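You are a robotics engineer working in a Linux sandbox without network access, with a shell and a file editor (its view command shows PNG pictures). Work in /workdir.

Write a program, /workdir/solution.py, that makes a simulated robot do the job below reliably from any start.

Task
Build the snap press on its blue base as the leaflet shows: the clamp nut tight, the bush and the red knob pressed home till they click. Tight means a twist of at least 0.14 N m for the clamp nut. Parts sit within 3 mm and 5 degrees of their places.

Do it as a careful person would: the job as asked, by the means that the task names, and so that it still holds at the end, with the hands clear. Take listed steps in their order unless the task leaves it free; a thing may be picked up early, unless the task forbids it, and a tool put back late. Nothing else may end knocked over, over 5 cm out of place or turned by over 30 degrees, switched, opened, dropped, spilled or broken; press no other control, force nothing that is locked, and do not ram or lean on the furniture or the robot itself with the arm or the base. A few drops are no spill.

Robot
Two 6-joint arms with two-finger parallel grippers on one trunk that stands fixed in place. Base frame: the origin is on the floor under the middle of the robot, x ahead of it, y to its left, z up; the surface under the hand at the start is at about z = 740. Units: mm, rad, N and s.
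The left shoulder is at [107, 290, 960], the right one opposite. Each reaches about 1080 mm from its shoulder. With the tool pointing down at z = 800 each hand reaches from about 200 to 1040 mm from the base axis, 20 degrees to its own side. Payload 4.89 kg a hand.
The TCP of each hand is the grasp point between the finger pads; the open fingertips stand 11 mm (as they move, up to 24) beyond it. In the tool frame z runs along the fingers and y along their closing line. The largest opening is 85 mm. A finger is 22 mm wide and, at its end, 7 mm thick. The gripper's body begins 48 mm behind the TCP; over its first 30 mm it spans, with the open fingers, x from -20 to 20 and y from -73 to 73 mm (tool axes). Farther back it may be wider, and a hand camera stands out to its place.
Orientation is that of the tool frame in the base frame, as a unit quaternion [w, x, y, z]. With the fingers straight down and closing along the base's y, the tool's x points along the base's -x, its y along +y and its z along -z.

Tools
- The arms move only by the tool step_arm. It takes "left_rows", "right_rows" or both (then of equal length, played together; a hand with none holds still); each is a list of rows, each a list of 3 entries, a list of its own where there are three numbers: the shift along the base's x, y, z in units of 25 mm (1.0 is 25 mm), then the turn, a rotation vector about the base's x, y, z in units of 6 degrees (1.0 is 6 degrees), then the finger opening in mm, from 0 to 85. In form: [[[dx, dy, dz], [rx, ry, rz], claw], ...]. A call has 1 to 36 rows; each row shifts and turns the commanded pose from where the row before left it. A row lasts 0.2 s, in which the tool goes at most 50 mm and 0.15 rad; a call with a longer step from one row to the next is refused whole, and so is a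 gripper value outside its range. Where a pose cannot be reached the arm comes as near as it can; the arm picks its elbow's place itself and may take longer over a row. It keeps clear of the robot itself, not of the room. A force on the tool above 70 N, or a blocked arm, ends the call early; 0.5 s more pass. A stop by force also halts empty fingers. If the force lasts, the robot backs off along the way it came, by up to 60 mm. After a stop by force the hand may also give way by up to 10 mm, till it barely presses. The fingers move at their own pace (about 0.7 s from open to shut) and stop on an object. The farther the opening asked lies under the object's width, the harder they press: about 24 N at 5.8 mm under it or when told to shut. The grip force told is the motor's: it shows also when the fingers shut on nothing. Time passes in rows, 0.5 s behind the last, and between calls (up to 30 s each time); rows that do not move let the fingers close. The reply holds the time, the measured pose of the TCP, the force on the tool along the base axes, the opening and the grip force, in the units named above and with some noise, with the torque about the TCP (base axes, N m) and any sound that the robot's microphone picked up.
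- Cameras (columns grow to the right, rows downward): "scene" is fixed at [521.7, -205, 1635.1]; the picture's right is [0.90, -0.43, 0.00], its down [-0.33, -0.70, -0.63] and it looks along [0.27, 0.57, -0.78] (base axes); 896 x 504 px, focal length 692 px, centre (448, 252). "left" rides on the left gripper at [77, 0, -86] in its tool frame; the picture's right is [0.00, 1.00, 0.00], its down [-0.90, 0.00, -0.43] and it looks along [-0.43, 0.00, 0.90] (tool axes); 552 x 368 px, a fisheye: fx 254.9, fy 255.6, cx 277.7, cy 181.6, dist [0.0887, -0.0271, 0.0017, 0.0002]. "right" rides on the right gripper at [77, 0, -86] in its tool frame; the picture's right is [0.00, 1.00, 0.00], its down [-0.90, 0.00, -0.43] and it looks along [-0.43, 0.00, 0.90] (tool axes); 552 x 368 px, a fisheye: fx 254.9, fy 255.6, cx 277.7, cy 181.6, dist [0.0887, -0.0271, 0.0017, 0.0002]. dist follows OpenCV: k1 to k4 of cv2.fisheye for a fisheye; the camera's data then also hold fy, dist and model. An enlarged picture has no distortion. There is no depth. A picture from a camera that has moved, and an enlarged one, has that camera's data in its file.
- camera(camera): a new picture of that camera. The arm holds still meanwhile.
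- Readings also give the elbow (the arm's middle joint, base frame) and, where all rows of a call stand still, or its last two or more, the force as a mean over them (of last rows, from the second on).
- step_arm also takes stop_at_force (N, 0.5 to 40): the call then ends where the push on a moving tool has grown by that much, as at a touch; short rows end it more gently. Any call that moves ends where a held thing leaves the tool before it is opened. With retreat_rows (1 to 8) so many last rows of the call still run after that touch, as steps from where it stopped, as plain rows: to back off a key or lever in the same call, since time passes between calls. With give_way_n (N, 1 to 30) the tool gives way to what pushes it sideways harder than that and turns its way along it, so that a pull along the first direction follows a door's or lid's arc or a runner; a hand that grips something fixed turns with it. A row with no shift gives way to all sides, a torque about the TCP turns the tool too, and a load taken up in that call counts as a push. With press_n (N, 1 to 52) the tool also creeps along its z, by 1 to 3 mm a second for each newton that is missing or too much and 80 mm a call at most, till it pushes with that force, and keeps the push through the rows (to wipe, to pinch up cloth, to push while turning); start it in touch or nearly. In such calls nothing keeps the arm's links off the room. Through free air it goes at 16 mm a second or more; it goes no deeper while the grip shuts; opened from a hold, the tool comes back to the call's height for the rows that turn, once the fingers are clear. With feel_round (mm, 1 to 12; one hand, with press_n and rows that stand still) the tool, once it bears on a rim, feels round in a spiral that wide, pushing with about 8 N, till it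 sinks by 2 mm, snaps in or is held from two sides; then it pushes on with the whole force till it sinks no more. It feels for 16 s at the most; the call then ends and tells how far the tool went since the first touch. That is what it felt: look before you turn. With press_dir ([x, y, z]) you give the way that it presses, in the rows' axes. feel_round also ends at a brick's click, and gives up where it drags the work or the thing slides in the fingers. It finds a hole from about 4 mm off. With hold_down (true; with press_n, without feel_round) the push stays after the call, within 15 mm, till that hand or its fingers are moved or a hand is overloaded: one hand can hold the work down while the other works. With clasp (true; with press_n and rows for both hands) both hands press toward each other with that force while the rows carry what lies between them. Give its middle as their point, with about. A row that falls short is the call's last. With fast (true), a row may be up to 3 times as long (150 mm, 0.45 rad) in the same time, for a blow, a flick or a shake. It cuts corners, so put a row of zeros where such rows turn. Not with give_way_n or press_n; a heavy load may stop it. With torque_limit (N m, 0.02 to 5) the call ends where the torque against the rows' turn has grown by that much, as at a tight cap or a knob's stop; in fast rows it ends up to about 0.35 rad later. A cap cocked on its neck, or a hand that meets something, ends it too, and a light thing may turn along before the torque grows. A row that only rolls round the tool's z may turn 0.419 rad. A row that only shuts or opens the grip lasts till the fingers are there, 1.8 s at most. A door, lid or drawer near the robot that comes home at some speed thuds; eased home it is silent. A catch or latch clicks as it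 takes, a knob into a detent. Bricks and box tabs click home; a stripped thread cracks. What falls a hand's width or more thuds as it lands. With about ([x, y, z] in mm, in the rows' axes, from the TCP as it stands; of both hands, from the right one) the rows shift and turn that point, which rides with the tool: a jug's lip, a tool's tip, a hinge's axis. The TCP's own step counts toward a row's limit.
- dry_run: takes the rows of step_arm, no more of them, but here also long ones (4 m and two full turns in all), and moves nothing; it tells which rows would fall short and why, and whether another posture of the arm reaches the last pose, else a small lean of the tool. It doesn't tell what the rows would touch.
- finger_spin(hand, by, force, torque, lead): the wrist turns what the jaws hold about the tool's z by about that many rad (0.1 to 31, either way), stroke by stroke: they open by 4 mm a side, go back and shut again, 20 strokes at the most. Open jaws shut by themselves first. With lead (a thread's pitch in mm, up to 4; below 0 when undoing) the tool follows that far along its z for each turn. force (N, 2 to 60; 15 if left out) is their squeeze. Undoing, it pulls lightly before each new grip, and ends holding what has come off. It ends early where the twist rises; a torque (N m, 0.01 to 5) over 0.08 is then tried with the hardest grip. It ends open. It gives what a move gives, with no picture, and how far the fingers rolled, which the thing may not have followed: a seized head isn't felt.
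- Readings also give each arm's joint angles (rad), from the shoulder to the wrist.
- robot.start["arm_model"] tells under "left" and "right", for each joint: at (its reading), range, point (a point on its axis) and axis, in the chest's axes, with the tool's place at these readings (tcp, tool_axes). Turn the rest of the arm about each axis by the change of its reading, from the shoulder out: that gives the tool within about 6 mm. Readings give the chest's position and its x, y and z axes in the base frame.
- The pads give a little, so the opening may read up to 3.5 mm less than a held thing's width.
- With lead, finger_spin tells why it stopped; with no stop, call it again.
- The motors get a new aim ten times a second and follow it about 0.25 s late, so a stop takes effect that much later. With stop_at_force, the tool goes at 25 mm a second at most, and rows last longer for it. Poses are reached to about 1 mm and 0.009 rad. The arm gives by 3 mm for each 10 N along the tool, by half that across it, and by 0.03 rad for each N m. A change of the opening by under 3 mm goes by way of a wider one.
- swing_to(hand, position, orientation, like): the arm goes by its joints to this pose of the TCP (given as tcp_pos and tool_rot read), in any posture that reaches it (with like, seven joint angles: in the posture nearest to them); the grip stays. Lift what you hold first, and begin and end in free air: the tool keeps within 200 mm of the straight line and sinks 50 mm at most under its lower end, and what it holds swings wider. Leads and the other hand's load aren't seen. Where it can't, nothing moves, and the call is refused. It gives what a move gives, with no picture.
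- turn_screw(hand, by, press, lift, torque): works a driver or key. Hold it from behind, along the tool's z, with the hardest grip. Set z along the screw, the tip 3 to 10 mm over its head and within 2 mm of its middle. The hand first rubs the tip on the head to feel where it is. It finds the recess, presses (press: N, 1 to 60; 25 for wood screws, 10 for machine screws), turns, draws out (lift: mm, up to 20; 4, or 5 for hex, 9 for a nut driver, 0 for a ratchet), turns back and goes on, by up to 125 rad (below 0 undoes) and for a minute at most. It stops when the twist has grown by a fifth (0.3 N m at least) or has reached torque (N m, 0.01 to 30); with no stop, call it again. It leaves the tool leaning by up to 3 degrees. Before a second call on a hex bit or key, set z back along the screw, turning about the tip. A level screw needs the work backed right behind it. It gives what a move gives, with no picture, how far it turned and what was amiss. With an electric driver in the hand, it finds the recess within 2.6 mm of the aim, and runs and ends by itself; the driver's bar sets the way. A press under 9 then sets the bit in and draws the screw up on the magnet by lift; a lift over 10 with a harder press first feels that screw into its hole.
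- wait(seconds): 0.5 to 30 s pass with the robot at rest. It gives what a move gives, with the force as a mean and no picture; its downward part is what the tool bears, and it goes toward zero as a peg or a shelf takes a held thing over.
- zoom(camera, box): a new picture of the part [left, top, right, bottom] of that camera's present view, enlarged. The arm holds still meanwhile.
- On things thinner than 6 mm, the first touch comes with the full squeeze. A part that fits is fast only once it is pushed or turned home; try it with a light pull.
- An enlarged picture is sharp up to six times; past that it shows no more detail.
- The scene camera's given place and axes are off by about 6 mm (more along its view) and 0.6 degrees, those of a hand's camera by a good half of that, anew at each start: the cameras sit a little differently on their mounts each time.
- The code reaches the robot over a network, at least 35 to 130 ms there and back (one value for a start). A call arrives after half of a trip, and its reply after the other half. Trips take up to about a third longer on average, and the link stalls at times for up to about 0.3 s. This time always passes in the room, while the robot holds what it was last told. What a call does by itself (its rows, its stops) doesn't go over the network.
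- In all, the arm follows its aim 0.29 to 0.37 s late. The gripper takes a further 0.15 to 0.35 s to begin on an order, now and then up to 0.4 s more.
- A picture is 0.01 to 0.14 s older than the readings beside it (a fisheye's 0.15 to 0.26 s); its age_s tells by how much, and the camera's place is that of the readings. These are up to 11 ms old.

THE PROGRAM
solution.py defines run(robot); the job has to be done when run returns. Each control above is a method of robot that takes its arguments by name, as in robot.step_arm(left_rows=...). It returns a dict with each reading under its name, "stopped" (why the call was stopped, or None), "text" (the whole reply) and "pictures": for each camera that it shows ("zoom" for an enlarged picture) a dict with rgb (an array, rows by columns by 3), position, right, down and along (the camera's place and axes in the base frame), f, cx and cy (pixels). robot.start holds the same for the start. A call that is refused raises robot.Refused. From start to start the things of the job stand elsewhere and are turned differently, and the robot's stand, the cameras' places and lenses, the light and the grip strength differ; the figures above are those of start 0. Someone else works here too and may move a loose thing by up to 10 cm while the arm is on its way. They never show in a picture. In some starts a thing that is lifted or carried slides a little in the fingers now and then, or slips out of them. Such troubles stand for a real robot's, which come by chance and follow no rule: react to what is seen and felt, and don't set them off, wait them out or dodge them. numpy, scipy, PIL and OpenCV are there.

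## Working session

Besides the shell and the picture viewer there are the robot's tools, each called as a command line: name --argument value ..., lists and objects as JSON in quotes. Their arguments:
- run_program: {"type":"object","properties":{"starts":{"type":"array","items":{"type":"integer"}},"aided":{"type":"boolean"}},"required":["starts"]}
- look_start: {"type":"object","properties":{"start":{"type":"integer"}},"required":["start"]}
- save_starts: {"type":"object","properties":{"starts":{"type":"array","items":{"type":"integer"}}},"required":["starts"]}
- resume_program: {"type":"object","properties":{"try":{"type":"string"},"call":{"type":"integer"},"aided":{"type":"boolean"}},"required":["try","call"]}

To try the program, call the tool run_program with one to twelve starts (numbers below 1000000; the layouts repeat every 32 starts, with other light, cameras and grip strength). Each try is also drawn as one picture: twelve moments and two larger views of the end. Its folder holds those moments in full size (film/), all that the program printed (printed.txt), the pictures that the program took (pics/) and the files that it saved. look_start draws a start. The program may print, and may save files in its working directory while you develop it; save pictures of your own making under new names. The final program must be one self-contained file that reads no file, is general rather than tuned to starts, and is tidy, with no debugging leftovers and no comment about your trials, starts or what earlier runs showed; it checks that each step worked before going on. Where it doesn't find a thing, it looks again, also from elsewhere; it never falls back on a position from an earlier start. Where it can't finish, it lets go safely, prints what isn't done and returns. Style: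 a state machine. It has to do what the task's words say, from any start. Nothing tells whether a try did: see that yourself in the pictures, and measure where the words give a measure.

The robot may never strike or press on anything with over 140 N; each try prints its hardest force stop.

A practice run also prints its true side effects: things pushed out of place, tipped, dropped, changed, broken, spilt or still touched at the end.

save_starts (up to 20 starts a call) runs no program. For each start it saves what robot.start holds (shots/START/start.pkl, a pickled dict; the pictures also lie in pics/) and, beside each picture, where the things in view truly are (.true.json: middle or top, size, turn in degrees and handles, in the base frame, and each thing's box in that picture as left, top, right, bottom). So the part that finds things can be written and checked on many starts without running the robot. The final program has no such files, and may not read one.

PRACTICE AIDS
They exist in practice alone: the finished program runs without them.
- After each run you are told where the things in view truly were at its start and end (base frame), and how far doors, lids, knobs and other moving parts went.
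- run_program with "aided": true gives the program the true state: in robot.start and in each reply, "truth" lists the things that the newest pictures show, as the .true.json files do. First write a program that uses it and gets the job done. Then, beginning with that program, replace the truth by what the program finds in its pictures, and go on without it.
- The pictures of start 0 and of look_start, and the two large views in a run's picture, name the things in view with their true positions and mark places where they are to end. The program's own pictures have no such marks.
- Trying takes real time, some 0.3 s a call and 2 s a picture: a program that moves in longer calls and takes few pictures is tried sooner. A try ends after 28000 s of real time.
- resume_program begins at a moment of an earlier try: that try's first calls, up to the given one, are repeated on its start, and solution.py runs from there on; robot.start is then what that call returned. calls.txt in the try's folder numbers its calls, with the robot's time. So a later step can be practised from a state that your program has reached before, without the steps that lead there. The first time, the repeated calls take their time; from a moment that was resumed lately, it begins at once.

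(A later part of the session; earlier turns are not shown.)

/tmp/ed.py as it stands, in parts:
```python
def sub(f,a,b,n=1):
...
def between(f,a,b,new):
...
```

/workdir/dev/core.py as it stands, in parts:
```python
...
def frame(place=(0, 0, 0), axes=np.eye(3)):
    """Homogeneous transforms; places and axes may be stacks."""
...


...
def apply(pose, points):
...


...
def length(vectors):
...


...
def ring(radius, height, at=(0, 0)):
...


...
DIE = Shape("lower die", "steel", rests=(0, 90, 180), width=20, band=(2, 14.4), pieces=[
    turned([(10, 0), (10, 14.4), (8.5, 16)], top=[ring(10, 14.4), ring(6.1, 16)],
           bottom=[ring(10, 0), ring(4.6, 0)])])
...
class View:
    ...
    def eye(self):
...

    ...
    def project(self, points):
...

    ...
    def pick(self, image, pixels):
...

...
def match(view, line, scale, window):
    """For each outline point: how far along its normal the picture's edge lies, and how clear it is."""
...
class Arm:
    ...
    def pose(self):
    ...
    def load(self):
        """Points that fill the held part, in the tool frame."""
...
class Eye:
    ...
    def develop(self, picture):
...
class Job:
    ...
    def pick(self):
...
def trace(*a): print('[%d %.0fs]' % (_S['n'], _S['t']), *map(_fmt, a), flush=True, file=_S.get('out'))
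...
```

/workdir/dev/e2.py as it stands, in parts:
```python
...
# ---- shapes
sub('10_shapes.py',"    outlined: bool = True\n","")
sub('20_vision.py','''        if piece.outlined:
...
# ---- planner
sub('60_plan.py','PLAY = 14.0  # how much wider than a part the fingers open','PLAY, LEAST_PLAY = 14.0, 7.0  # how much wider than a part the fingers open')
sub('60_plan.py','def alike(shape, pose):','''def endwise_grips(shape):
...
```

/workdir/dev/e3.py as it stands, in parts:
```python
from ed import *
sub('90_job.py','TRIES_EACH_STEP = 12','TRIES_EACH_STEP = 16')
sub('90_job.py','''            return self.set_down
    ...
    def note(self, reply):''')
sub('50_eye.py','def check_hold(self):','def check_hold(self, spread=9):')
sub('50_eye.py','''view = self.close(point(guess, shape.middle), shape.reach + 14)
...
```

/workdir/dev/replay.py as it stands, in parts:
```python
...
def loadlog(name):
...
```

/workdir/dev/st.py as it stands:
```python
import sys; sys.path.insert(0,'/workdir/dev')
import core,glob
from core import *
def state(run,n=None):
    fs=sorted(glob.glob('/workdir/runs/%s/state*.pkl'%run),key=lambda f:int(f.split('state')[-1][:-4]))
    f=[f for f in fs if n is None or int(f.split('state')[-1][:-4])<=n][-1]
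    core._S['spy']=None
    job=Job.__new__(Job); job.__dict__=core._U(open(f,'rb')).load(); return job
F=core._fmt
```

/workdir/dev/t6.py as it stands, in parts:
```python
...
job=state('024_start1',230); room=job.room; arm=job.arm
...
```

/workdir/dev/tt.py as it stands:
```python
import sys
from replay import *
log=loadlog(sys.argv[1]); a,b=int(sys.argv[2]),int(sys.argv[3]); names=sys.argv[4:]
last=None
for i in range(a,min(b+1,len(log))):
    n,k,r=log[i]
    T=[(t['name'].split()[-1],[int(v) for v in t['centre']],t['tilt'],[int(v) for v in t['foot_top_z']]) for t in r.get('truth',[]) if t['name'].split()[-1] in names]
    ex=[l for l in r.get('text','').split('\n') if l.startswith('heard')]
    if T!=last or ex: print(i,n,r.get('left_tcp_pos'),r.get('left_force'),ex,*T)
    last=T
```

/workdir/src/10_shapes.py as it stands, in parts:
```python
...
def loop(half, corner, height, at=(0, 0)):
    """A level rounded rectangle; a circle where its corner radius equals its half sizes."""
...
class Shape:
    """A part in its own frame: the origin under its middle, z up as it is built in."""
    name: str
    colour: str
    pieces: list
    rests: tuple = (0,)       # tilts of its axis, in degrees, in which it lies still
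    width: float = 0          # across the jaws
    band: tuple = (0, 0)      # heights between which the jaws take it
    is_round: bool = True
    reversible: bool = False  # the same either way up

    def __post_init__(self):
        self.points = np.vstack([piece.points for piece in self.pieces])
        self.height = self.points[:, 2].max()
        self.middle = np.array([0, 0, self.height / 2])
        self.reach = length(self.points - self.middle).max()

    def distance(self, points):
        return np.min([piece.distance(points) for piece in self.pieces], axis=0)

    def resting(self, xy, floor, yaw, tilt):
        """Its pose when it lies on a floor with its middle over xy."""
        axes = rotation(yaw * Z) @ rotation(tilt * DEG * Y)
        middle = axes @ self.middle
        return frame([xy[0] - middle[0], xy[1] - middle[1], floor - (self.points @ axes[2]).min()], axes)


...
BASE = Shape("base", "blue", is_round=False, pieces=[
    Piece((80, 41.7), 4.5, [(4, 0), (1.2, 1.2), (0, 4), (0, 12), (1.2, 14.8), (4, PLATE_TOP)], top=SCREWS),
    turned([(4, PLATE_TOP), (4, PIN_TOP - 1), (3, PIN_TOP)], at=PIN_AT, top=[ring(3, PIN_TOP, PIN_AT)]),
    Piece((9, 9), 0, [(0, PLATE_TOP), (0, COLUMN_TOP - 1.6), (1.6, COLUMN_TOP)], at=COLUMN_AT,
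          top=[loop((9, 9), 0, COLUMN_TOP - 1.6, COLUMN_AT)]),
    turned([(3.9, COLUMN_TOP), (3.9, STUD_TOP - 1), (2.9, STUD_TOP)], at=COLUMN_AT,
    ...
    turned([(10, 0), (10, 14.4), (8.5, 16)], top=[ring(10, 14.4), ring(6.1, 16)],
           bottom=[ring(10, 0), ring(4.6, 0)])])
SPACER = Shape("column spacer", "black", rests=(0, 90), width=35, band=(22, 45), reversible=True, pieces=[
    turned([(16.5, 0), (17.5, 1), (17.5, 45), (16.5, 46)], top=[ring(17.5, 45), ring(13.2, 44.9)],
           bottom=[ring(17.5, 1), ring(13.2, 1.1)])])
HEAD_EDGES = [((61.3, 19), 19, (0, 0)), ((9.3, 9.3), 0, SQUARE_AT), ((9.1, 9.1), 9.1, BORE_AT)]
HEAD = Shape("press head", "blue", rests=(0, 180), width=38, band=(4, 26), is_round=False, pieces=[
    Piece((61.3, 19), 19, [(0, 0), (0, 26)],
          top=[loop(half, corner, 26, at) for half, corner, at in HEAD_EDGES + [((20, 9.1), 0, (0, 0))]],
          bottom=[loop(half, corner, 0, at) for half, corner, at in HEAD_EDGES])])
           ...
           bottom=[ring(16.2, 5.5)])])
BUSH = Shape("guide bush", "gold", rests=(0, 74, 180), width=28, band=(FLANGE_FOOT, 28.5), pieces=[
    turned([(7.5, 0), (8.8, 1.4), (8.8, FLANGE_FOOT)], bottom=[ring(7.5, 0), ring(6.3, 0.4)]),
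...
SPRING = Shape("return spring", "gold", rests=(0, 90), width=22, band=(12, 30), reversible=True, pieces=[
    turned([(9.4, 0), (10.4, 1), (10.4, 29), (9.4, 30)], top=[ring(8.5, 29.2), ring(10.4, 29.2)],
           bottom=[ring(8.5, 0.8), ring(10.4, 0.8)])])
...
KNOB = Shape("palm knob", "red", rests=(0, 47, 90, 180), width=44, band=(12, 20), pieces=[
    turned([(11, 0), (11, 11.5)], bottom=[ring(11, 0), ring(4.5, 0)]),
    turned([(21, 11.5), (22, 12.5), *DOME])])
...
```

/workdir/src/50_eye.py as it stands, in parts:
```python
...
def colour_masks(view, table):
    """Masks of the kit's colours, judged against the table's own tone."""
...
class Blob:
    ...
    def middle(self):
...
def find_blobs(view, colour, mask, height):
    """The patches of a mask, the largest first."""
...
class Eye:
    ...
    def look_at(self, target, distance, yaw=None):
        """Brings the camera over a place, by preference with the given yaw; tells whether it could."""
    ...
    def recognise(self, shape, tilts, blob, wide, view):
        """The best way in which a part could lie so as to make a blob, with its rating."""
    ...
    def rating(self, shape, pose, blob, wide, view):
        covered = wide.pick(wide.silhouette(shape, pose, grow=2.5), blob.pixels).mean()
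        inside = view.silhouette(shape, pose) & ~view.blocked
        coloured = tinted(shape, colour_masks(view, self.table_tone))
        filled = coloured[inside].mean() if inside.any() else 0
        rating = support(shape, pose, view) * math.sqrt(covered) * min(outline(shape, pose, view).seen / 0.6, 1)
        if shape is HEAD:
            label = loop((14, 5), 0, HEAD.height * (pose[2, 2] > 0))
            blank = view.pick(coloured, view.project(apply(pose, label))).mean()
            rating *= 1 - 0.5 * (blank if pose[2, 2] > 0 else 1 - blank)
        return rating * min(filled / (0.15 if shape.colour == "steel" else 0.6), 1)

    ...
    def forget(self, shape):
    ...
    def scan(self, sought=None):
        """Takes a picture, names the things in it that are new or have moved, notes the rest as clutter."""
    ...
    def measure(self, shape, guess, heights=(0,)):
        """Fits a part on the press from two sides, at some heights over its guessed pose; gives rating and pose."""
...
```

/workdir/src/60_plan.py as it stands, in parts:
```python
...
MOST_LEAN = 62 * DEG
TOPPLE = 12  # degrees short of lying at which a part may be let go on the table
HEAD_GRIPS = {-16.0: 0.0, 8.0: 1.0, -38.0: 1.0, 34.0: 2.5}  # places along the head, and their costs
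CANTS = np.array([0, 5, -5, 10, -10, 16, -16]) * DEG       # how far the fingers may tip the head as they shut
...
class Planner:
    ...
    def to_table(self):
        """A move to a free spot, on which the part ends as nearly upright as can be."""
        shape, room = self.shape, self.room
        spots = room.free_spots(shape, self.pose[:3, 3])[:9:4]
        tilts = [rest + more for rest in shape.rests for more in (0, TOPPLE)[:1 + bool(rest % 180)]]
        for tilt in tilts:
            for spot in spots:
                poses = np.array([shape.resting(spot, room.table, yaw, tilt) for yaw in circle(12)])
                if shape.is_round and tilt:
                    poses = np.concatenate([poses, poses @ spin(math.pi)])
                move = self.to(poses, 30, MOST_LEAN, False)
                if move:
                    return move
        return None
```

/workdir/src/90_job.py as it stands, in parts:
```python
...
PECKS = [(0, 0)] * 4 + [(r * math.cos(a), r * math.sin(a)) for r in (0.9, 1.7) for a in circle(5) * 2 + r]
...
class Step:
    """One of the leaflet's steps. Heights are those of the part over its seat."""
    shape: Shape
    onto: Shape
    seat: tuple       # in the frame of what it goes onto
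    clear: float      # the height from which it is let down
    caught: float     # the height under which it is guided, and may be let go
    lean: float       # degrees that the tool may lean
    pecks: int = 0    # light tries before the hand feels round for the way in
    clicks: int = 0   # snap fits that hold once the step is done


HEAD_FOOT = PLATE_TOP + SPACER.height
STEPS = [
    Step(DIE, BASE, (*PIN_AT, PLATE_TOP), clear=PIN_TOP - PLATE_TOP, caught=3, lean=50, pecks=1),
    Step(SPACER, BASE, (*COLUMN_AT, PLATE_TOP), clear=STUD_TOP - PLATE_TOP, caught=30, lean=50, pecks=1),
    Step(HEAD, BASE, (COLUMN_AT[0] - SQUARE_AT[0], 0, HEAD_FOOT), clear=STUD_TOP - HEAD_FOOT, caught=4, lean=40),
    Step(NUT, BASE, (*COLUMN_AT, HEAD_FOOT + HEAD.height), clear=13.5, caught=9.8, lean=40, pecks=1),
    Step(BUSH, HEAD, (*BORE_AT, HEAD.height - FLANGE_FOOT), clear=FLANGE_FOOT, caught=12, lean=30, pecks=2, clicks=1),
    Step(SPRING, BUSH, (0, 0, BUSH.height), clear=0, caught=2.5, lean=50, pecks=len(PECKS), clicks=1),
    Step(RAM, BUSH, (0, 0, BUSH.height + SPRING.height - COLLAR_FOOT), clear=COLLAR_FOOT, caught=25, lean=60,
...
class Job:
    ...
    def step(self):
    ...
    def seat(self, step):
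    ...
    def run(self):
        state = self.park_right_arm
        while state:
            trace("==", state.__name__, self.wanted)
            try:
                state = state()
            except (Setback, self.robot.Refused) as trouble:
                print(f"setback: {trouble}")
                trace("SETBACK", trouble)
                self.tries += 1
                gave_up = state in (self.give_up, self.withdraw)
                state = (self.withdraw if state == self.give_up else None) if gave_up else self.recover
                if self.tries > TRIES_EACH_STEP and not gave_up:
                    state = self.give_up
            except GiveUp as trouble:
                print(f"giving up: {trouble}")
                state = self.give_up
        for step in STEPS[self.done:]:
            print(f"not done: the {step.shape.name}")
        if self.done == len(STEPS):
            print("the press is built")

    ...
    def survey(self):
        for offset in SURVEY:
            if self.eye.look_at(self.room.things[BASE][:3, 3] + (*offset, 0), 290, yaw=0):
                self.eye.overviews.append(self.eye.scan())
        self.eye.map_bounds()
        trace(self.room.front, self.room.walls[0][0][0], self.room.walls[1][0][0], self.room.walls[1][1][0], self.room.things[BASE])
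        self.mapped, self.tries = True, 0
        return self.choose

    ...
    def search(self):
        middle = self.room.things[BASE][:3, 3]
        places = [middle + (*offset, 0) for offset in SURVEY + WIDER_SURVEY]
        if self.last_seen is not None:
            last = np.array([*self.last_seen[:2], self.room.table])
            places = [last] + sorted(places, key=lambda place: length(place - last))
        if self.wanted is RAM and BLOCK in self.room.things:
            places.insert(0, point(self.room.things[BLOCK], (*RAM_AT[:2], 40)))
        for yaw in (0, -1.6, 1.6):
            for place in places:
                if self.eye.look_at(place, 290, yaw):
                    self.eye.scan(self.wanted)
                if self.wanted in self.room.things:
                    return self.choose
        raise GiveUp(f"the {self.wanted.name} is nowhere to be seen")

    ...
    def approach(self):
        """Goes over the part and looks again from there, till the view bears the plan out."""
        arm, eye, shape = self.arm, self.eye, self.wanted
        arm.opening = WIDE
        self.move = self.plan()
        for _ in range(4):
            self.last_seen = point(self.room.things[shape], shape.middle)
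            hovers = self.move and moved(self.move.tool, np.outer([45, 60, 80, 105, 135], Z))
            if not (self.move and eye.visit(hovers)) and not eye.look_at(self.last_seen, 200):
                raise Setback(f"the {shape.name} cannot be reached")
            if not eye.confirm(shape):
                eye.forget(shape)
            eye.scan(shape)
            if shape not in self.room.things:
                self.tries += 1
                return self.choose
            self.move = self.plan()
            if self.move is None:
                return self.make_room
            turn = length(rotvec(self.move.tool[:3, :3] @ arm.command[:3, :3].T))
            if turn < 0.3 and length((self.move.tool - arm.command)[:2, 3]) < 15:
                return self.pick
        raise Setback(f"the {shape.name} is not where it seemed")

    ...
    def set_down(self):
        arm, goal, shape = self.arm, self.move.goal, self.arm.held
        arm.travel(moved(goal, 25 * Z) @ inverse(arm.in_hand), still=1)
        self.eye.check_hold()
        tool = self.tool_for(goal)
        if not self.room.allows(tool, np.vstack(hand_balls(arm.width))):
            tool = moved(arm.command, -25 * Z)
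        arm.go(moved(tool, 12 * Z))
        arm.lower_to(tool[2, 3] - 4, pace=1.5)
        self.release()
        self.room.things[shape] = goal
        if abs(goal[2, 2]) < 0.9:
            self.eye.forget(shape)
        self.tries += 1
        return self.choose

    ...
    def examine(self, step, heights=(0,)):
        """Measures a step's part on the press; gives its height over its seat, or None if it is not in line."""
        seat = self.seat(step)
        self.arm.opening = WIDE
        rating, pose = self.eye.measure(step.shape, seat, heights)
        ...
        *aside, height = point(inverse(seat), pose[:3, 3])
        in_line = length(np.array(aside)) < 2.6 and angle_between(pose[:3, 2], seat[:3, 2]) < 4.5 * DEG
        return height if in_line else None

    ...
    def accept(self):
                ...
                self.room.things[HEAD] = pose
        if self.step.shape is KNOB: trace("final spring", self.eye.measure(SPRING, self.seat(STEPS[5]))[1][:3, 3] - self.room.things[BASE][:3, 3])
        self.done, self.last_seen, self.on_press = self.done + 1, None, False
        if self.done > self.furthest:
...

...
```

```bash
cd /workdir; grep -h "final spring" runs/027_*/trace.txt; grep -E "SETBACK|plan |in hand|identify.*die|confirm|left the tool|heard|lowered|felt|== (search|set_down|make_room)" runs/027_start4/trace.txt | sed -E 's/ +/ /g' | cut -c1-200 | awk -F'[][ ]' '$2>=44 && $2<=235'
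```

```text
[346 814s] final spring [ 0.48 40.62 95.65]
[380 930s] final spring [-0.04 40.76 95.88]
[343 847s] final spring [ 0.66 40.18 95.92]
[298 745s] final spring [ 0.3  40.93 95.93]
[531 1224s] final spring [ 0.37 42.04 95.94]
[340 829s] final spring [ 0.64 40.1  95.95]
[310 765s] final spring [ 0.53 41.63 96.55]
[303 796s] final spring [ 0.85 40.78 95.87]
[52 102s] plan lower die 14.00 False pick <629.8 171.9 766.6 t180.0 y180> goal <626.6 347.0 756.6 t0.1 y0> True place <626.6 347.0 782.6 t179.9 y-180>
[54 113s] confirm lower die <630.4 171.7 740.6 t0.0 y-0> 0.87 [ 0.63 -0.17 -0.01]
[58 113s] plan lower die 14.00 False pick <630.4 171.7 766.6 t180.0 y180> goal <626.6 347.0 756.6 t0.1 y0> True place <626.6 347.0 782.6 t179.9 y-180>
[72 138s] SETBACK the lower die left the fingers
[75 141s] == search lower die
[78 144s] identify steel [596.6 306.96 752.61] 368.57 lower die <585.3 299.6 750.4 t78.6 y-0> 0.37
[79 144s] identify steel [574.07 24.18 752.61] 305.30 lower die <570.3 26.1 750.6 t90.0 y7> 0.33
[80 144s] identify steel [658.24 201.84 752.61] 231.27 lower die <658.1 202.0 740.6 t0.0 y0> 0.87
[80 144s] plan lower die 14.00 False pick <658.1 202.0 766.6 t180.0 y90> goal <626.6 347.0 756.6 t0.1 y0> True place <626.6 347.0 782.6 t179.9 y-180>
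[82 169s] confirm lower die <658.2 201.4 740.6 t0.0 y0> 0.87 [ 0.11 -0.68 -0.02]
[84 169s] plan lower die 14.00 False pick <658.2 201.4 766.6 t180.0 y90> goal <626.6 347.0 756.6 t0.1 y0> True place <626.6 347.0 782.6 t179.9 y-180>
[95 192s] in hand lower die <625.4 347.2 776.4 t0.1 y0> 0.78 level/closing/up [ 0. -0.01 0.45] swing 0.00 [0.78 0.78 0.74 0.74 0.74 0.68 0.61 0.63]
[99 197s] lowered 8.37 [-0.3 0.15 -0. ]
[101 198s] in hand lower die <626.4 347.0 772.8 t0.1 y0> 0.77 level/closing/up [-0. -0. 0.01] swing 0.00 [0.77 0.77 0.73 0.73 0.74 0.67 0.63 0.63]
[104 202s] lowered 8.48 [ 0. 0.55 -0. ]
[105 219s] felt 8.38 [2.76 0.56 8.38]
[107 220s] in hand lower die <629.3 347.6 769.3 t0.2 y0> 0.77 level/closing/up [ 0. -0.01 0.02] swing 0.00 [0.77 0.77 0.74 0.74 0.74 0.68 0.63 0.68]
[110 224s] lowered 8.40 [ 0.95 0.04 -0. ]
[111 241s] felt 8.20 [0.96 0.85 8.2 ]
[113 242s] in hand lower die <627.6 348.0 768.8 t0.3 y1> 0.77 level/closing/up [0. 0.01 0.02] swing 0.00 [0.76 0.77 0.73 0.73 0.74 0.68 0.68 0.63]
[116 245s] lowered 8.32 [-0.3 0.49 -0. ]
[117 263s] felt 8.12 [-4.89 2.81 8.12]
[119 264s] in hand lower die <621.3 350.8 769.6 t0.2 y1> 0.78 level/closing/up [ 0. -0. 0.01] swing 0.00 [0.78 0.78 0.74 0.74 0.74 0.68 0.68 0.64]
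[122 267s] lowered 8.23 [-0.01 0.54 -0. ]
[123 284s] felt 8.33 [-5.59 2.36 8.33]
[124 286s] SETBACK the lower die does not go in
[126 287s] in hand lower die <620.1 350.6 799.4 t0.1 y1> 0.76 level/closing/up [ 0. -0. -0.05] swing 0.00 [0.75 0.76 0.71 0.71 0.72 0.67 0.66 0.67]
[126 287s] == set_down lower die
[128 290s] in hand lower die <505.1 348.0 762.5 t0.4 y0> 0.76 level/closing/up [-0. -0. -0.02] swing 0.00 [0.76 0.76 0.71 0.71 0.72 0.65 0.62 0.65]
[132 296s] plan lower die 14.00 False pick <506.7 347.0 766.6 t180.0 y180> goal <626.6 347.0 756.6 t0.1 y0> True place <626.6 347.0 782.6 t179.9 y-180>
[134 301s] confirm lower die <505.5 348.1 740.6 t0.0 y-0> 0.85 [-1.23 1.15 -0.03]
[138 301s] plan lower die 14.00 False pick <505.5 348.1 766.6 t180.0 y180> goal <626.6 347.0 756.6 t0.1 y0> True place <626.6 347.0 782.6 t179.9 y-180>
[151 325s] in hand lower die <625.3 347.9 776.4 t0.0 y0> 0.76 level/closing/up [0. 0. 0.72] swing 0.00 [0.76 0.76 0.71 0.71 0.71 0.67 0.67 0.63]
[155 329s] lowered 8.94 [ 0.36 -0.6 0. ]
[157 330s] in hand lower die <626.5 346.4 773.5 t0.0 y1> 0.78 level/closing/up [0. 0. 0.02] swing 0.00 [0.77 0.78 0.72 0.73 0.73 0.67 0.68 0.63]
[160 335s] lowered 8.76 [ 0.56 0.51 -0. ]
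[161 352s] felt 8.86 [3.56 0.93 8.86]
[163 353s] in hand lower die <628.3 346.3 769.5 t0.2 y1> 0.77 level/closing/up [-0. 0. 0.06] swing 0.00 [0.77 0.77 0.73 0.73 0.73 0.68 0.68 0.68]
[166 356s] lowered 8.72 [-1.44 -2.66 0. ]
[167 373s] felt 8.82 [-0.59 -1.7 8.82]
[169 374s] in hand lower die <626.2 344.9 769.4 t0.2 y2> 0.77 level/closing/up [0. 0. 0.01] swing 0.00 [0.77 0.77 0.73 0.73 0.73 0.68 0.68 0.67]
[172 378s] lowered 8.73 [ 1.56 0.39 -0. ]
[173 395s] felt 8.73 [-2.79 2.8 8.73]
[175 396s] in hand lower die <622.8 351.0 770.3 t0.4 y2> 0.78 level/closing/up [-0. -0. 0.] swing 0.00 [0.78 0.78 0.74 0.74 0.74 0.69 0.68 0.63]
[178 400s] lowered 11.63 [ 0.64 1.82 -0. ]
[179 417s] felt 11.63 [-5.09 2.95 11.63]
[180 418s] SETBACK the lower die does not go in
[182 420s] in hand lower die <620.9 352.1 797.6 t0.2 y2> 0.77 level/closing/up [-0. -0.01 -5.24] swing 0.00 [0.31 0.77 0.26 0.73 0.74 0.2 0.68 0.67]
[182 420s] == set_down lower die
[183 423s] step_arm [507.0, 348.2, 791.4] F [0.4, 0.1, 0.1] gap 0.30 ['stopped in row 8 (left hand): the held thing left the tool']
[183 423s] SETBACK the lower die left the fingers
[186 427s] == search lower die
[189 429s] identify steel [391.63 327.81 752.61] 971.23 lower die <404.8 323.2 776.4 t78.2 y-165> 0.44
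[190 429s] identify steel [577.36 19.5 752.61] 331.72 lower die <594.5 15.7 750.6 t90.0 y35> 0.33
[192 429s] identify steel [517.66 404.5 752.61] 252.90 lower die <517.8 404.7 740.6 t0.0 y-0> 0.89
[194 429s] plan lower die 14.00 False pick <517.8 404.7 766.6 t180.0 y180> goal <626.6 347.0 756.6 t0.1 y0> True place <626.6 347.0 782.6 t179.9 y-180>
[196 449s] confirm lower die <518.3 404.6 740.6 t0.0 y-0> 0.89 [ 0.42 -0.1 -0.02]
[198 449s] plan lower die 14.00 False pick <518.3 404.7 766.6 t180.0 y180> goal <626.6 347.0 756.6 t0.1 y0> True place <626.6 347.0 782.6 t179.9 y-180>
[206 466s] in hand lower die <626.3 347.2 776.1 t0.2 y-0> 0.86 level/closing/up [-0. -0. 0.27] swing 0.00 [0.86 0.86 0.81 0.81 0.8 0.76 0.77 0.71]
[210 471s] lowered 0.11 [ 0.38 -0.18 0. ]
[216 481s] plan column spacer 14.00 False pick <503.9 226.8 785.8 t180.0 y-150> goal <626.8 262.0 756.7 t0.1 y0> True place <626.9 262.0 801.9 t179.9 y-180>
[218 493s] confirm column spacer <504.3 226.8 740.5 t0.1 y-0> 0.90 [ 0.44 -0.02 -0.11]
[223 493s] plan column spacer 14.00 False pick <504.4 226.8 785.7 t179.9 y-150> goal <626.8 262.0 756.7 t0.1 y0> True place <626.9 262.0 801.9 t179.9 y-180>
[233 522s] in hand column spacer <627.7 261.5 853.6 t0.3 y0> 0.87 level/closing/up [-0. -0.02 0.09] swing 0.00 [0.87 0.87 0.83 0.83 0.83 0.77 0.77 0.52]
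```

```bash
cd /workdir; for s in 8 11 13; do echo "## $s"; awk '/== fit return spring/{p=1} p' runs/027_start$s/trace.txt | grep -E "in hand (return|press)|lowered|felt|measure|heard|SETBACK" | sed -E 's/ +/ /g; s/level.*swing//' | cut -c1-150; done
```

```text
## 8
[220 634s] in hand return spring <628.7 446.4 846.5 t1.5 y16> 0.66  0.35 [0.65 0.63 0.61 0.64 0.62 0.61 0.66 0.57]
[224 640s] lowered -1.39 [-0.7 0.47 -0.01]
[226 641s] in hand return spring <626.0 447.8 842.7 t1.8 y16> 0.78  0.00 [0.78 0.78 0.73 0.73 0.63 0.67 0.67 0.62]
[229 645s] lowered -2.49 [-0.39 -0.53 0.01]
[235 655s] measure return spring <625.3 447.2 835.8 t0.7 y90> 0.85 off [-1.68 -0.32 -0.11]
[250 690s] in hand press ram <625.8 446.2 877.2 t1.5 y16> 0.63  0.00 [0.63 0.63 0.59 0.59 0.59 0.53 0.53 0.53]
[255 705s] step_arm [623.8, 446.5, 883.0] F [0.8, 0.3, -0.9] gap 23.80 ['heard: pop', 'stopped in row 7 (left hand): TOUCH']
[255 705s] lowered -0.64 [-0.92 -0.74 0.02]
[261 715s] measure press ram <627.4 445.7 786.9 t1.0 y90> 0.56 off [ 0.19 -0.22 -1.5 ]
[267 728s] step_arm [626.7, 447.2, 913.7] F [-0.2, 0.4, 0.7] gap 0.00 ['heard: snap', 'stopped in row 12 (left hand): TOUCH']
[272 737s] measure press ram <627.2 446.6 787.7 t1.1 y90> 0.59 off [ 0.04 0.71 -0.73]
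[293 780s] step_arm [626.5, 448.1, 902.8] F [-0.1, 0.1, -0.1] gap 42.60 ['heard: snap', 'stopped in row 11 (left hand): TOUCH']
[293 780s] lowered 1.43 [ 0.11 -0.66 0.02]
[299 789s] measure palm knob <627.1 447.8 876.3 t1.4 y90> 0.93 off [ 0.41 -0.33 1.09]
[303 796s] measure return spring <627.9 447.9 836.1 t1.5 y90> 0.00 off [0.91 0.36 0.24]
## 11
[275 721s] in hand return spring <725.4 398.9 849.0 t2.1 y15> 0.72  0.00 [0.71 0.72 0.68 0.66 0.66 0.67 0.63 0.56]
[279 726s] lowered 1.16 [ 0.54 0.31 -0.01]
[285 736s] measure return spring <728.6 398.4 836.3 t1.2 y90> 0.88 off [ 1.73 0.65 -0.21]
[302 770s] step_arm [713.7, 423.2, 1000.0] F [0.0, 0.0, 0.5] gap 0.00 ['heard: thud', 'stopped in row 17 (left hand): the held thing left the tool']
[302 770s] SETBACK the press ram left the fingers
[309 782s] measure return spring <728.6 398.4 836.2 t1.2 y90> 0.88 off [ 1.76 0.64 -0.33]
[333 842s] in hand press ram <727.1 399.0 878.5 t1.8 y30> 0.60  0.00 [0.6 0.6 0.55 0.55 0.55 0.5 0.54 0.54]
[338 856s] lowered -0.76 [-0.59 -0.6 0.02]
[344 867s] measure press ram <728.1 395.4 788.3 t2.0 y90> 0.59 off [ 1.28 -0.21 -0.76]
[365 906s] lowered 14.51 [-0.46 1.42 -0.05]
[370 913s] step_arm [727.3, 399.1, 903.0] F [-0.4, 0.5, 0.1] gap 43.80 ['heard: snap', 'stopped in row 12 (left hand): TOUCH']
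[370 913s] lowered 0.85 [ 0.17 0.13 -0. ]
[376 922s] measure palm knob <727.4 398.0 877.1 t1.8 y90> 0.95 off [ 0.08 -0.32 1.27]
[380 930s] measure return spring <726.9 398.0 836.4 t1.9 y90> 0.00 off [-0.01 0.24 -0.18]
## 13
[268 710s] in hand return spring <779.4 398.8 851.4 t4.8 y15> 0.73  -5.10 [0.73 0.73 0.71 0.73 0.73 0.67 0.67 0.66]
[272 716s] lowered 0.99 [ 0.21 -1.17 0.02]
[274 717s] in hand return spring <775.7 397.2 845.4 t0.6 y15> 0.79  0.00 [0.79 0.79 0.74 0.71 0.63 0.7 0.64 0.62]
[277 722s] lowered 0.85 [-0.1 -0.03 0. ]
[283 732s] measure return spring <775.7 397.6 835.3 t1.3 y90> 0.84 off [-1.6 -0.27 -0.93]
[302 765s] in hand press ram <776.4 396.0 877.5 t0.7 y-14> 0.70  0.00 [0.7 0.7 0.65 0.65 0.65 0.58 0.57 0.58]
[307 779s] lowered -0.49 [-0.62 0.57 -0.01]
[313 789s] measure press ram <776.8 396.4 788.4 t1.4 y90> 0.54 off [-0.11 -0.12 -0.33]
[333 830s] step_arm [777.5, 398.4, 901.7] F [0.4, -0.2, 3.1] gap 43.00 ['heard: snap']
[333 830s] lowered 0.03 [ 0.03 -0.67 0.01]
[339 840s] measure palm knob <776.9 398.4 876.4 t1.1 y90> 0.93 off [ 0.07 -0.14 0.51]
[343 847s] measure return spring <777.7 397.5 836.3 t0.9 y90> 0.00 off [ 0.33 -0.34 0.06]
```

```bash
cd /workdir/dev; python3 tt.py 027_start4 70 200 die | awk 'NR%4==1' | cut -c1-140 | head -12; cat > t9.py <<'E'
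from replay import *
log=loadlog('027_start4')
ims=[cv2.resize(log[i][2]['pictures']['zoom']['rgb'],(320,320),interpolation=cv2.INTER_CUBIC) for i in (54,196,206,80,82,95)]
im=np.vstack([np.hstack(ims[:3]),np.hstack(ims[3:])])
cv2.imwrite('/tmp/a.png',np.clip(im[...,::-1]*1.4,0,255).astype(np.uint8))
E
python3 t9.py
```

```text
70 step_arm [630.6, 171.4, 766.3] [0.1, 0.9, 0.7] [] ('die', [630, 172, 748], 0, [740, 756])
94 step_arm [625.3, 347.2, 802.3] [0.2, -0.1, -0.6] [] ('die', [625, 347, 784], 180, [776, 792])
99 step_arm [626.2, 347.1, 790.8] [1.2, -0.1, 0.7] [] ('die', [626, 347, 772], 180, [764, 780])
104 step_arm [626.5, 347.5, 790.9] [0.4, 0.4, 0.3] [] ('die', [626, 347, 772], 180, [764, 780])
109 step_arm [627.3, 347.0, 792.3] [0.4, 0.2, -0.4] [] ('die', [627, 347, 774], 180, [766, 782])
114 step_arm [626.5, 347.6, 792.4] [0.2, 0.2, -0.3] [] ('die', [626, 348, 774], 180, [766, 782])
118 step_arm [621.2, 350.9, 795.4] [-0.2, -1.2, -0.8] [] ('die', [621, 351, 777], 180, [769, 785])
123 step_arm [620.9, 349.3, 790.7] [0.2, -1.8, 6.5] [] ('die', [621, 349, 772], 180, [764, 780])
129 step_arm [505.3, 347.9, 775.3] [-0.3, -0.5, -0.5] [] ('die', [505, 348, 756], 180, [748, 765])
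152 step_arm [626.5, 348.1, 796.0] [-0.8, -0.7, -1.1] [] ('die', [626, 348, 778], 180, [770, 786])
156 step_arm [627.5, 346.4, 798.4] [0.1, 0.6, 0.0] [] ('die', [627, 347, 780], 180, [772, 788])
161 step_arm [631.2, 347.8, 790.3] [-0.3, 1.5, 7.9] [] ('die', [630, 348, 772], 180, [764, 780])
```

View /tmp/a.png

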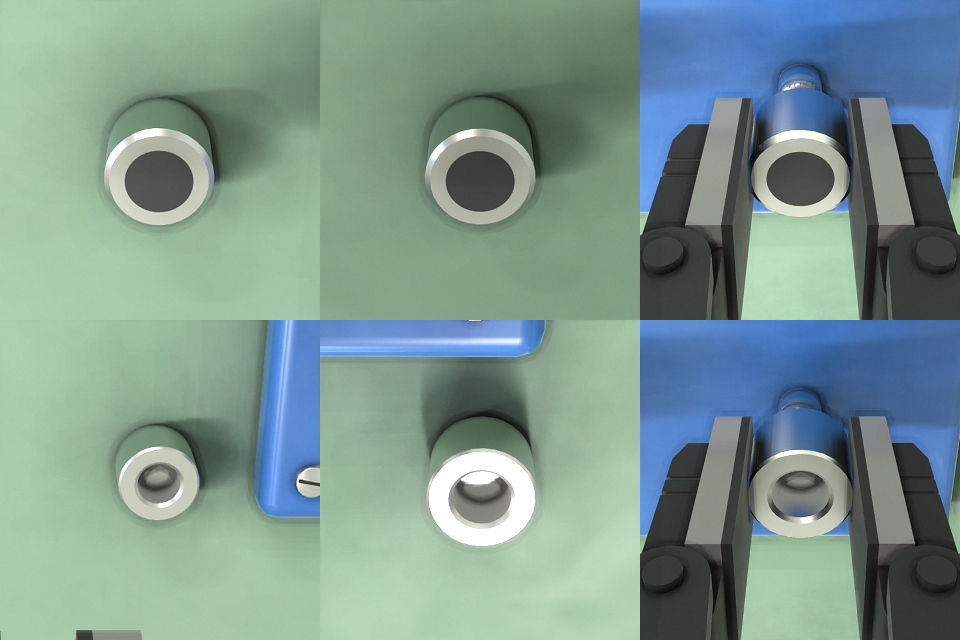

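```bash
cd /workdir/dev; cat > t10.py <<'E'
import re,sys,pickle
from st import *
for d in sorted(glob.glob('/workdir/runs/02[4-7]_*')):
    log=pickle.load(open(d+'/log.pkl','rb')); job=state(d.split('/')[-1]); eye,arm=job.eye,job.arm; arm.held=DIE
    out=[]
    for l in open(d+'/trace.txt'):
        m=re.match(r'\[(\d+) \d+s\] (identify \w+ \[.*?\] [\d.]+|confirm) lower die <(\S+) (\S+) (\S+) t0\.\d .*?> ([\d.]+)',l)
        if not m or float(m[6])<0.6: continue
        i=j=int(m[1])
        while 'left_tcp_pos' not in log[j][2]: j-=1
        arm.reply=log[j][2]; p=dict(log[i][2]['pictures']['zoom']); p['rgb']=cv2.imdecode(np.frombuffer(p['rgb'],np.uint8),1)
        v=eye.develop(p); pose=frame([float(m[k]) for k in (3,4,5)])
        pts=np.vstack([ring(r,16) for r in (1.5,3,4.5)])
        t=v.pick(v.tone[...,0],v.project(apply(pose,pts))); o=v.pick(v.tone[...,0],v.project(apply(pose,ring(7.4,16))))
        tl=[t['tilt'] for t in log[j][2].get('truth',[]) if t['name']=='lower die']
        out.append('%s:%.3f/%.2f'%(tl[0] if tl else '?',t.std(),np.median(t)-np.median(o)))
    print(d[-10:],*out)
E
python3 t10.py
```

```text
024_start1 0:0.007/-0.84 0:0.013/-0.73
24_start14 0:0.007/-0.85 0:0.042/-0.83
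024_start2 0:0.018/-0.74 0:0.049/-0.75
024_start5 0:0.008/-0.83 0:0.022/-0.82 0:0.008/-0.85
025_start1 0:0.008/-0.84 0:0.012/-0.72
25_start12 0:0.005/-0.79 0:0.006/-0.82
025_start5 0:0.006/-0.82 0:0.009/-0.84
025_start9 0:0.012/-0.67 0:0.045/-0.74
026_start1 0:0.006/-0.84 0:0.013/-0.72 0:0.014/-0.85
26_start12 0:0.006/-0.80 0:0.006/-0.82
026_start5 0:0.005/-0.82 0:0.008/-0.84
026_start9 0:0.012/-0.67 0:0.040/-0.76
27_start10 0:0.006/-0.80 0:0.008/-0.86
27_start11 0:0.005/-0.83 0:0.010/-0.86
27_start13 0:0.008/-0.79 0:0.043/-0.80
27_start15 0:0.007/-0.81 0:0.010/-0.84 0:0.007/-0.85
027_start4 0:0.006/-0.79 0:0.029/-0.78 180:0.256/-0.47 180:0.294/-0.92 180:0.268/-0.37 0:0.008/-0.82 0:0.037/-0.83
027_start6 0:0.008/-0.76 0:0.016/-0.80
027_start7 0:0.008/-0.81 0:0.015/-0.80
027_start8 0:0.006/-0.85 0:0.043/-0.76
```

```bash
cd /workdir/dev && cat > e4.py <<'E'
from ed import *
sub('10_shapes.py','''    width: float = 0          # across''','''    tips: tuple = ()          # tilts in which it may be let go, to tip over into the next rest
    width: float = 0          # across''')
sub('10_shapes.py','''bottom=[ring(10, 0), ring(4.6, 0)])])
SPACER''','''bottom=[ring(9.8, 0), ring(6.1, 0)])])
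SPACER''')
sub('10_shapes.py','rests=(0, 180), width=38','rests=(0, 180), tips=(58,), width=38')
sub('10_shapes.py','rests=(0, 74, 180), width=28','rests=(0, 74, 180), tips=(86,), width=28')
sub('60_plan.py','TOPPLE = 12  # degrees short of lying at which a part may be let go on the table\n','')
sub('60_plan.py','''        tilts = [rest + more for rest in shape.rests for more in (0, TOPPLE)[:1 + bool(rest % 180)]]
        for tilt in tilts:
''','''        for tilt in sorted(shape.rests + shape.tips):
''')
sub('60_plan.py','if shape.is_round and tilt:','if tilt:')
between('50_eye.py','        if shape is HEAD:\n            label','        return rating * min(filled','''        upright = pose[2, 2] > 0
        if shape is HEAD:  # its label is on top
            blank = view.pick(coloured, view.project(apply(pose, loop((14, 5), 0, HEAD.height * upright)))).mean()
            rating *= 1 - 0.5 * (blank if upright else 1 - blank)
        if shape is DIE and abs(pose[2, 2]) > 0.9:  # its top is plain, its foot has a bore
            face = np.vstack([ring(radius, DIE.height * upright) for radius in (1.5, 3, 4.5)])
            plain = view.pick(view.tone[..., 0], view.project(apply(pose, face))).std() < 0.11
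            rating *= 1 if plain == upright else 0.5
''')
sub('90_job.py','''        self.room.things[shape] = goal
        if abs(goal[2, 2]) < 0.9:
            self.eye.forget(shape)
        self.tries += 1
''','''        self.tries += 1
        if self.eye.look_at(self.last_seen, 220):
            self.eye.forget(shape)
            self.eye.scan()
''')
sub('90_job.py','eye.scan(shape)\n','eye.scan()\n')
sub('90_job.py','''        for yaw in (0, -1.6, 1.6):
            for place in places:
                if self.eye.look_at(place, 290, yaw):
                    self.eye.scan(self.wanted)
''','''        for yaw in (0, -1.6, 1.6):
            for place in places:
                if self.eye.look_at(place, 290, yaw):
                    self.eye.scan(sought=self.wanted if yaw else None)
''')
sub('90_job.py','''        if self.step.shape is KNOB: trace("final spring", self.eye.measure(SPRING, self.seat(STEPS[5]))[1][:3, 3] - self.room.things[BASE][:3, 3])
''','')
sub('90_job.py','in_line = length(np.array(aside)) < 2.6 and','in_line = math.hypot(*aside) < step.aside and')
sub('90_job.py','''    clicks: int = 0   # snap fits that hold once the step is done
''','''    clicks: int = 0   # snap fits that hold once the step is done
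    aside: float = 2.6  # how far off the seat's axis the part may be seen
''')
sub('90_job.py','''lean=50, pecks=len(PECKS), clicks=1),''','''lean=50, pecks=len(PECKS), clicks=1, aside=1.9),''')
E
python3 e4.py; cd ..; ./build.sh; cd dev; python3 t6.py | grep -E "head|bush|die"; cat > t11.py <<'E'
from st import *
import pickle
d='/workdir/runs/027_start4'
log=pickle.load(open(d+'/log.pkl','rb')); job=state('027_start4',75); eye,arm=job.eye,job.arm
def pic(i):
    p=dict(list(log[i][2]['pictures'].values())[0]); p['rgb']=cv2.imdecode(np.frombuffer(p['rgb'],np.uint8),1); return p
for w,z,at in ((77,80,(658,202)),(188,192,(518,404))):
    while log[w][0]!='camera': w-=1
    j=w
    while 'left_tcp_pos' not in log[j][2]: j-=1
    arm.reply=log[j][2]; wide=eye.develop(pic(w)); view=eye.develop(pic(z))
    bl=min(find_blobs(wide,'steel',colour_masks(wide,eye.table_tone)['steel'],752),key=lambda b:length(b.middle[:2]-at))
    for t in (0,90,180):
        r,p=eye.recognise(DIE,(t,),bl,wide,view); print(t,round(r,2),F(p))
E
python3 t11.py
```

```text
lower die 0 ['pick 0 place 0 -> SEAT'] 2.8
lower die 90 ['pick 30 place 60 -> 0', 'pick 0 place 0 -> SEAT'] 3.2
lower die 180 ['pick 60 place 30 -> 90', 'pick 50 place 40 -> SEAT'] 2.0
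press head 0 ['pick 0 place 0 -> SEAT'] 1.4
press head 180 ['pick 60 place 62 -> 58', 'pick 0 place 0 -> SEAT'] 1.6
guide bush 0 ['pick 0 place 1 -> SEAT'] 5.1
guide bush 74 ['pick 27 place 50 -> 0', 'pick 0 place 1 -> SEAT'] 6.4
guide bush 180 ['pick 60 place 34 -> 86', 'pick 44 place 29 -> SEAT'] 1.4
0 0.44 <658.1 202.0 740.6 t0.0 y0>
90 0.39 <652.3 207.2 750.6 t90.0 y125>
180 0.79 <657.4 201.8 756.6 t180.0 y-180>
0 0.89 <517.8 404.7 740.6 t0.0 y-0>
90 0.51 <517.8 396.6 750.6 t90.0 y-72>
180 0.38 <517.2 404.3 756.6 t180.0 y180>
```

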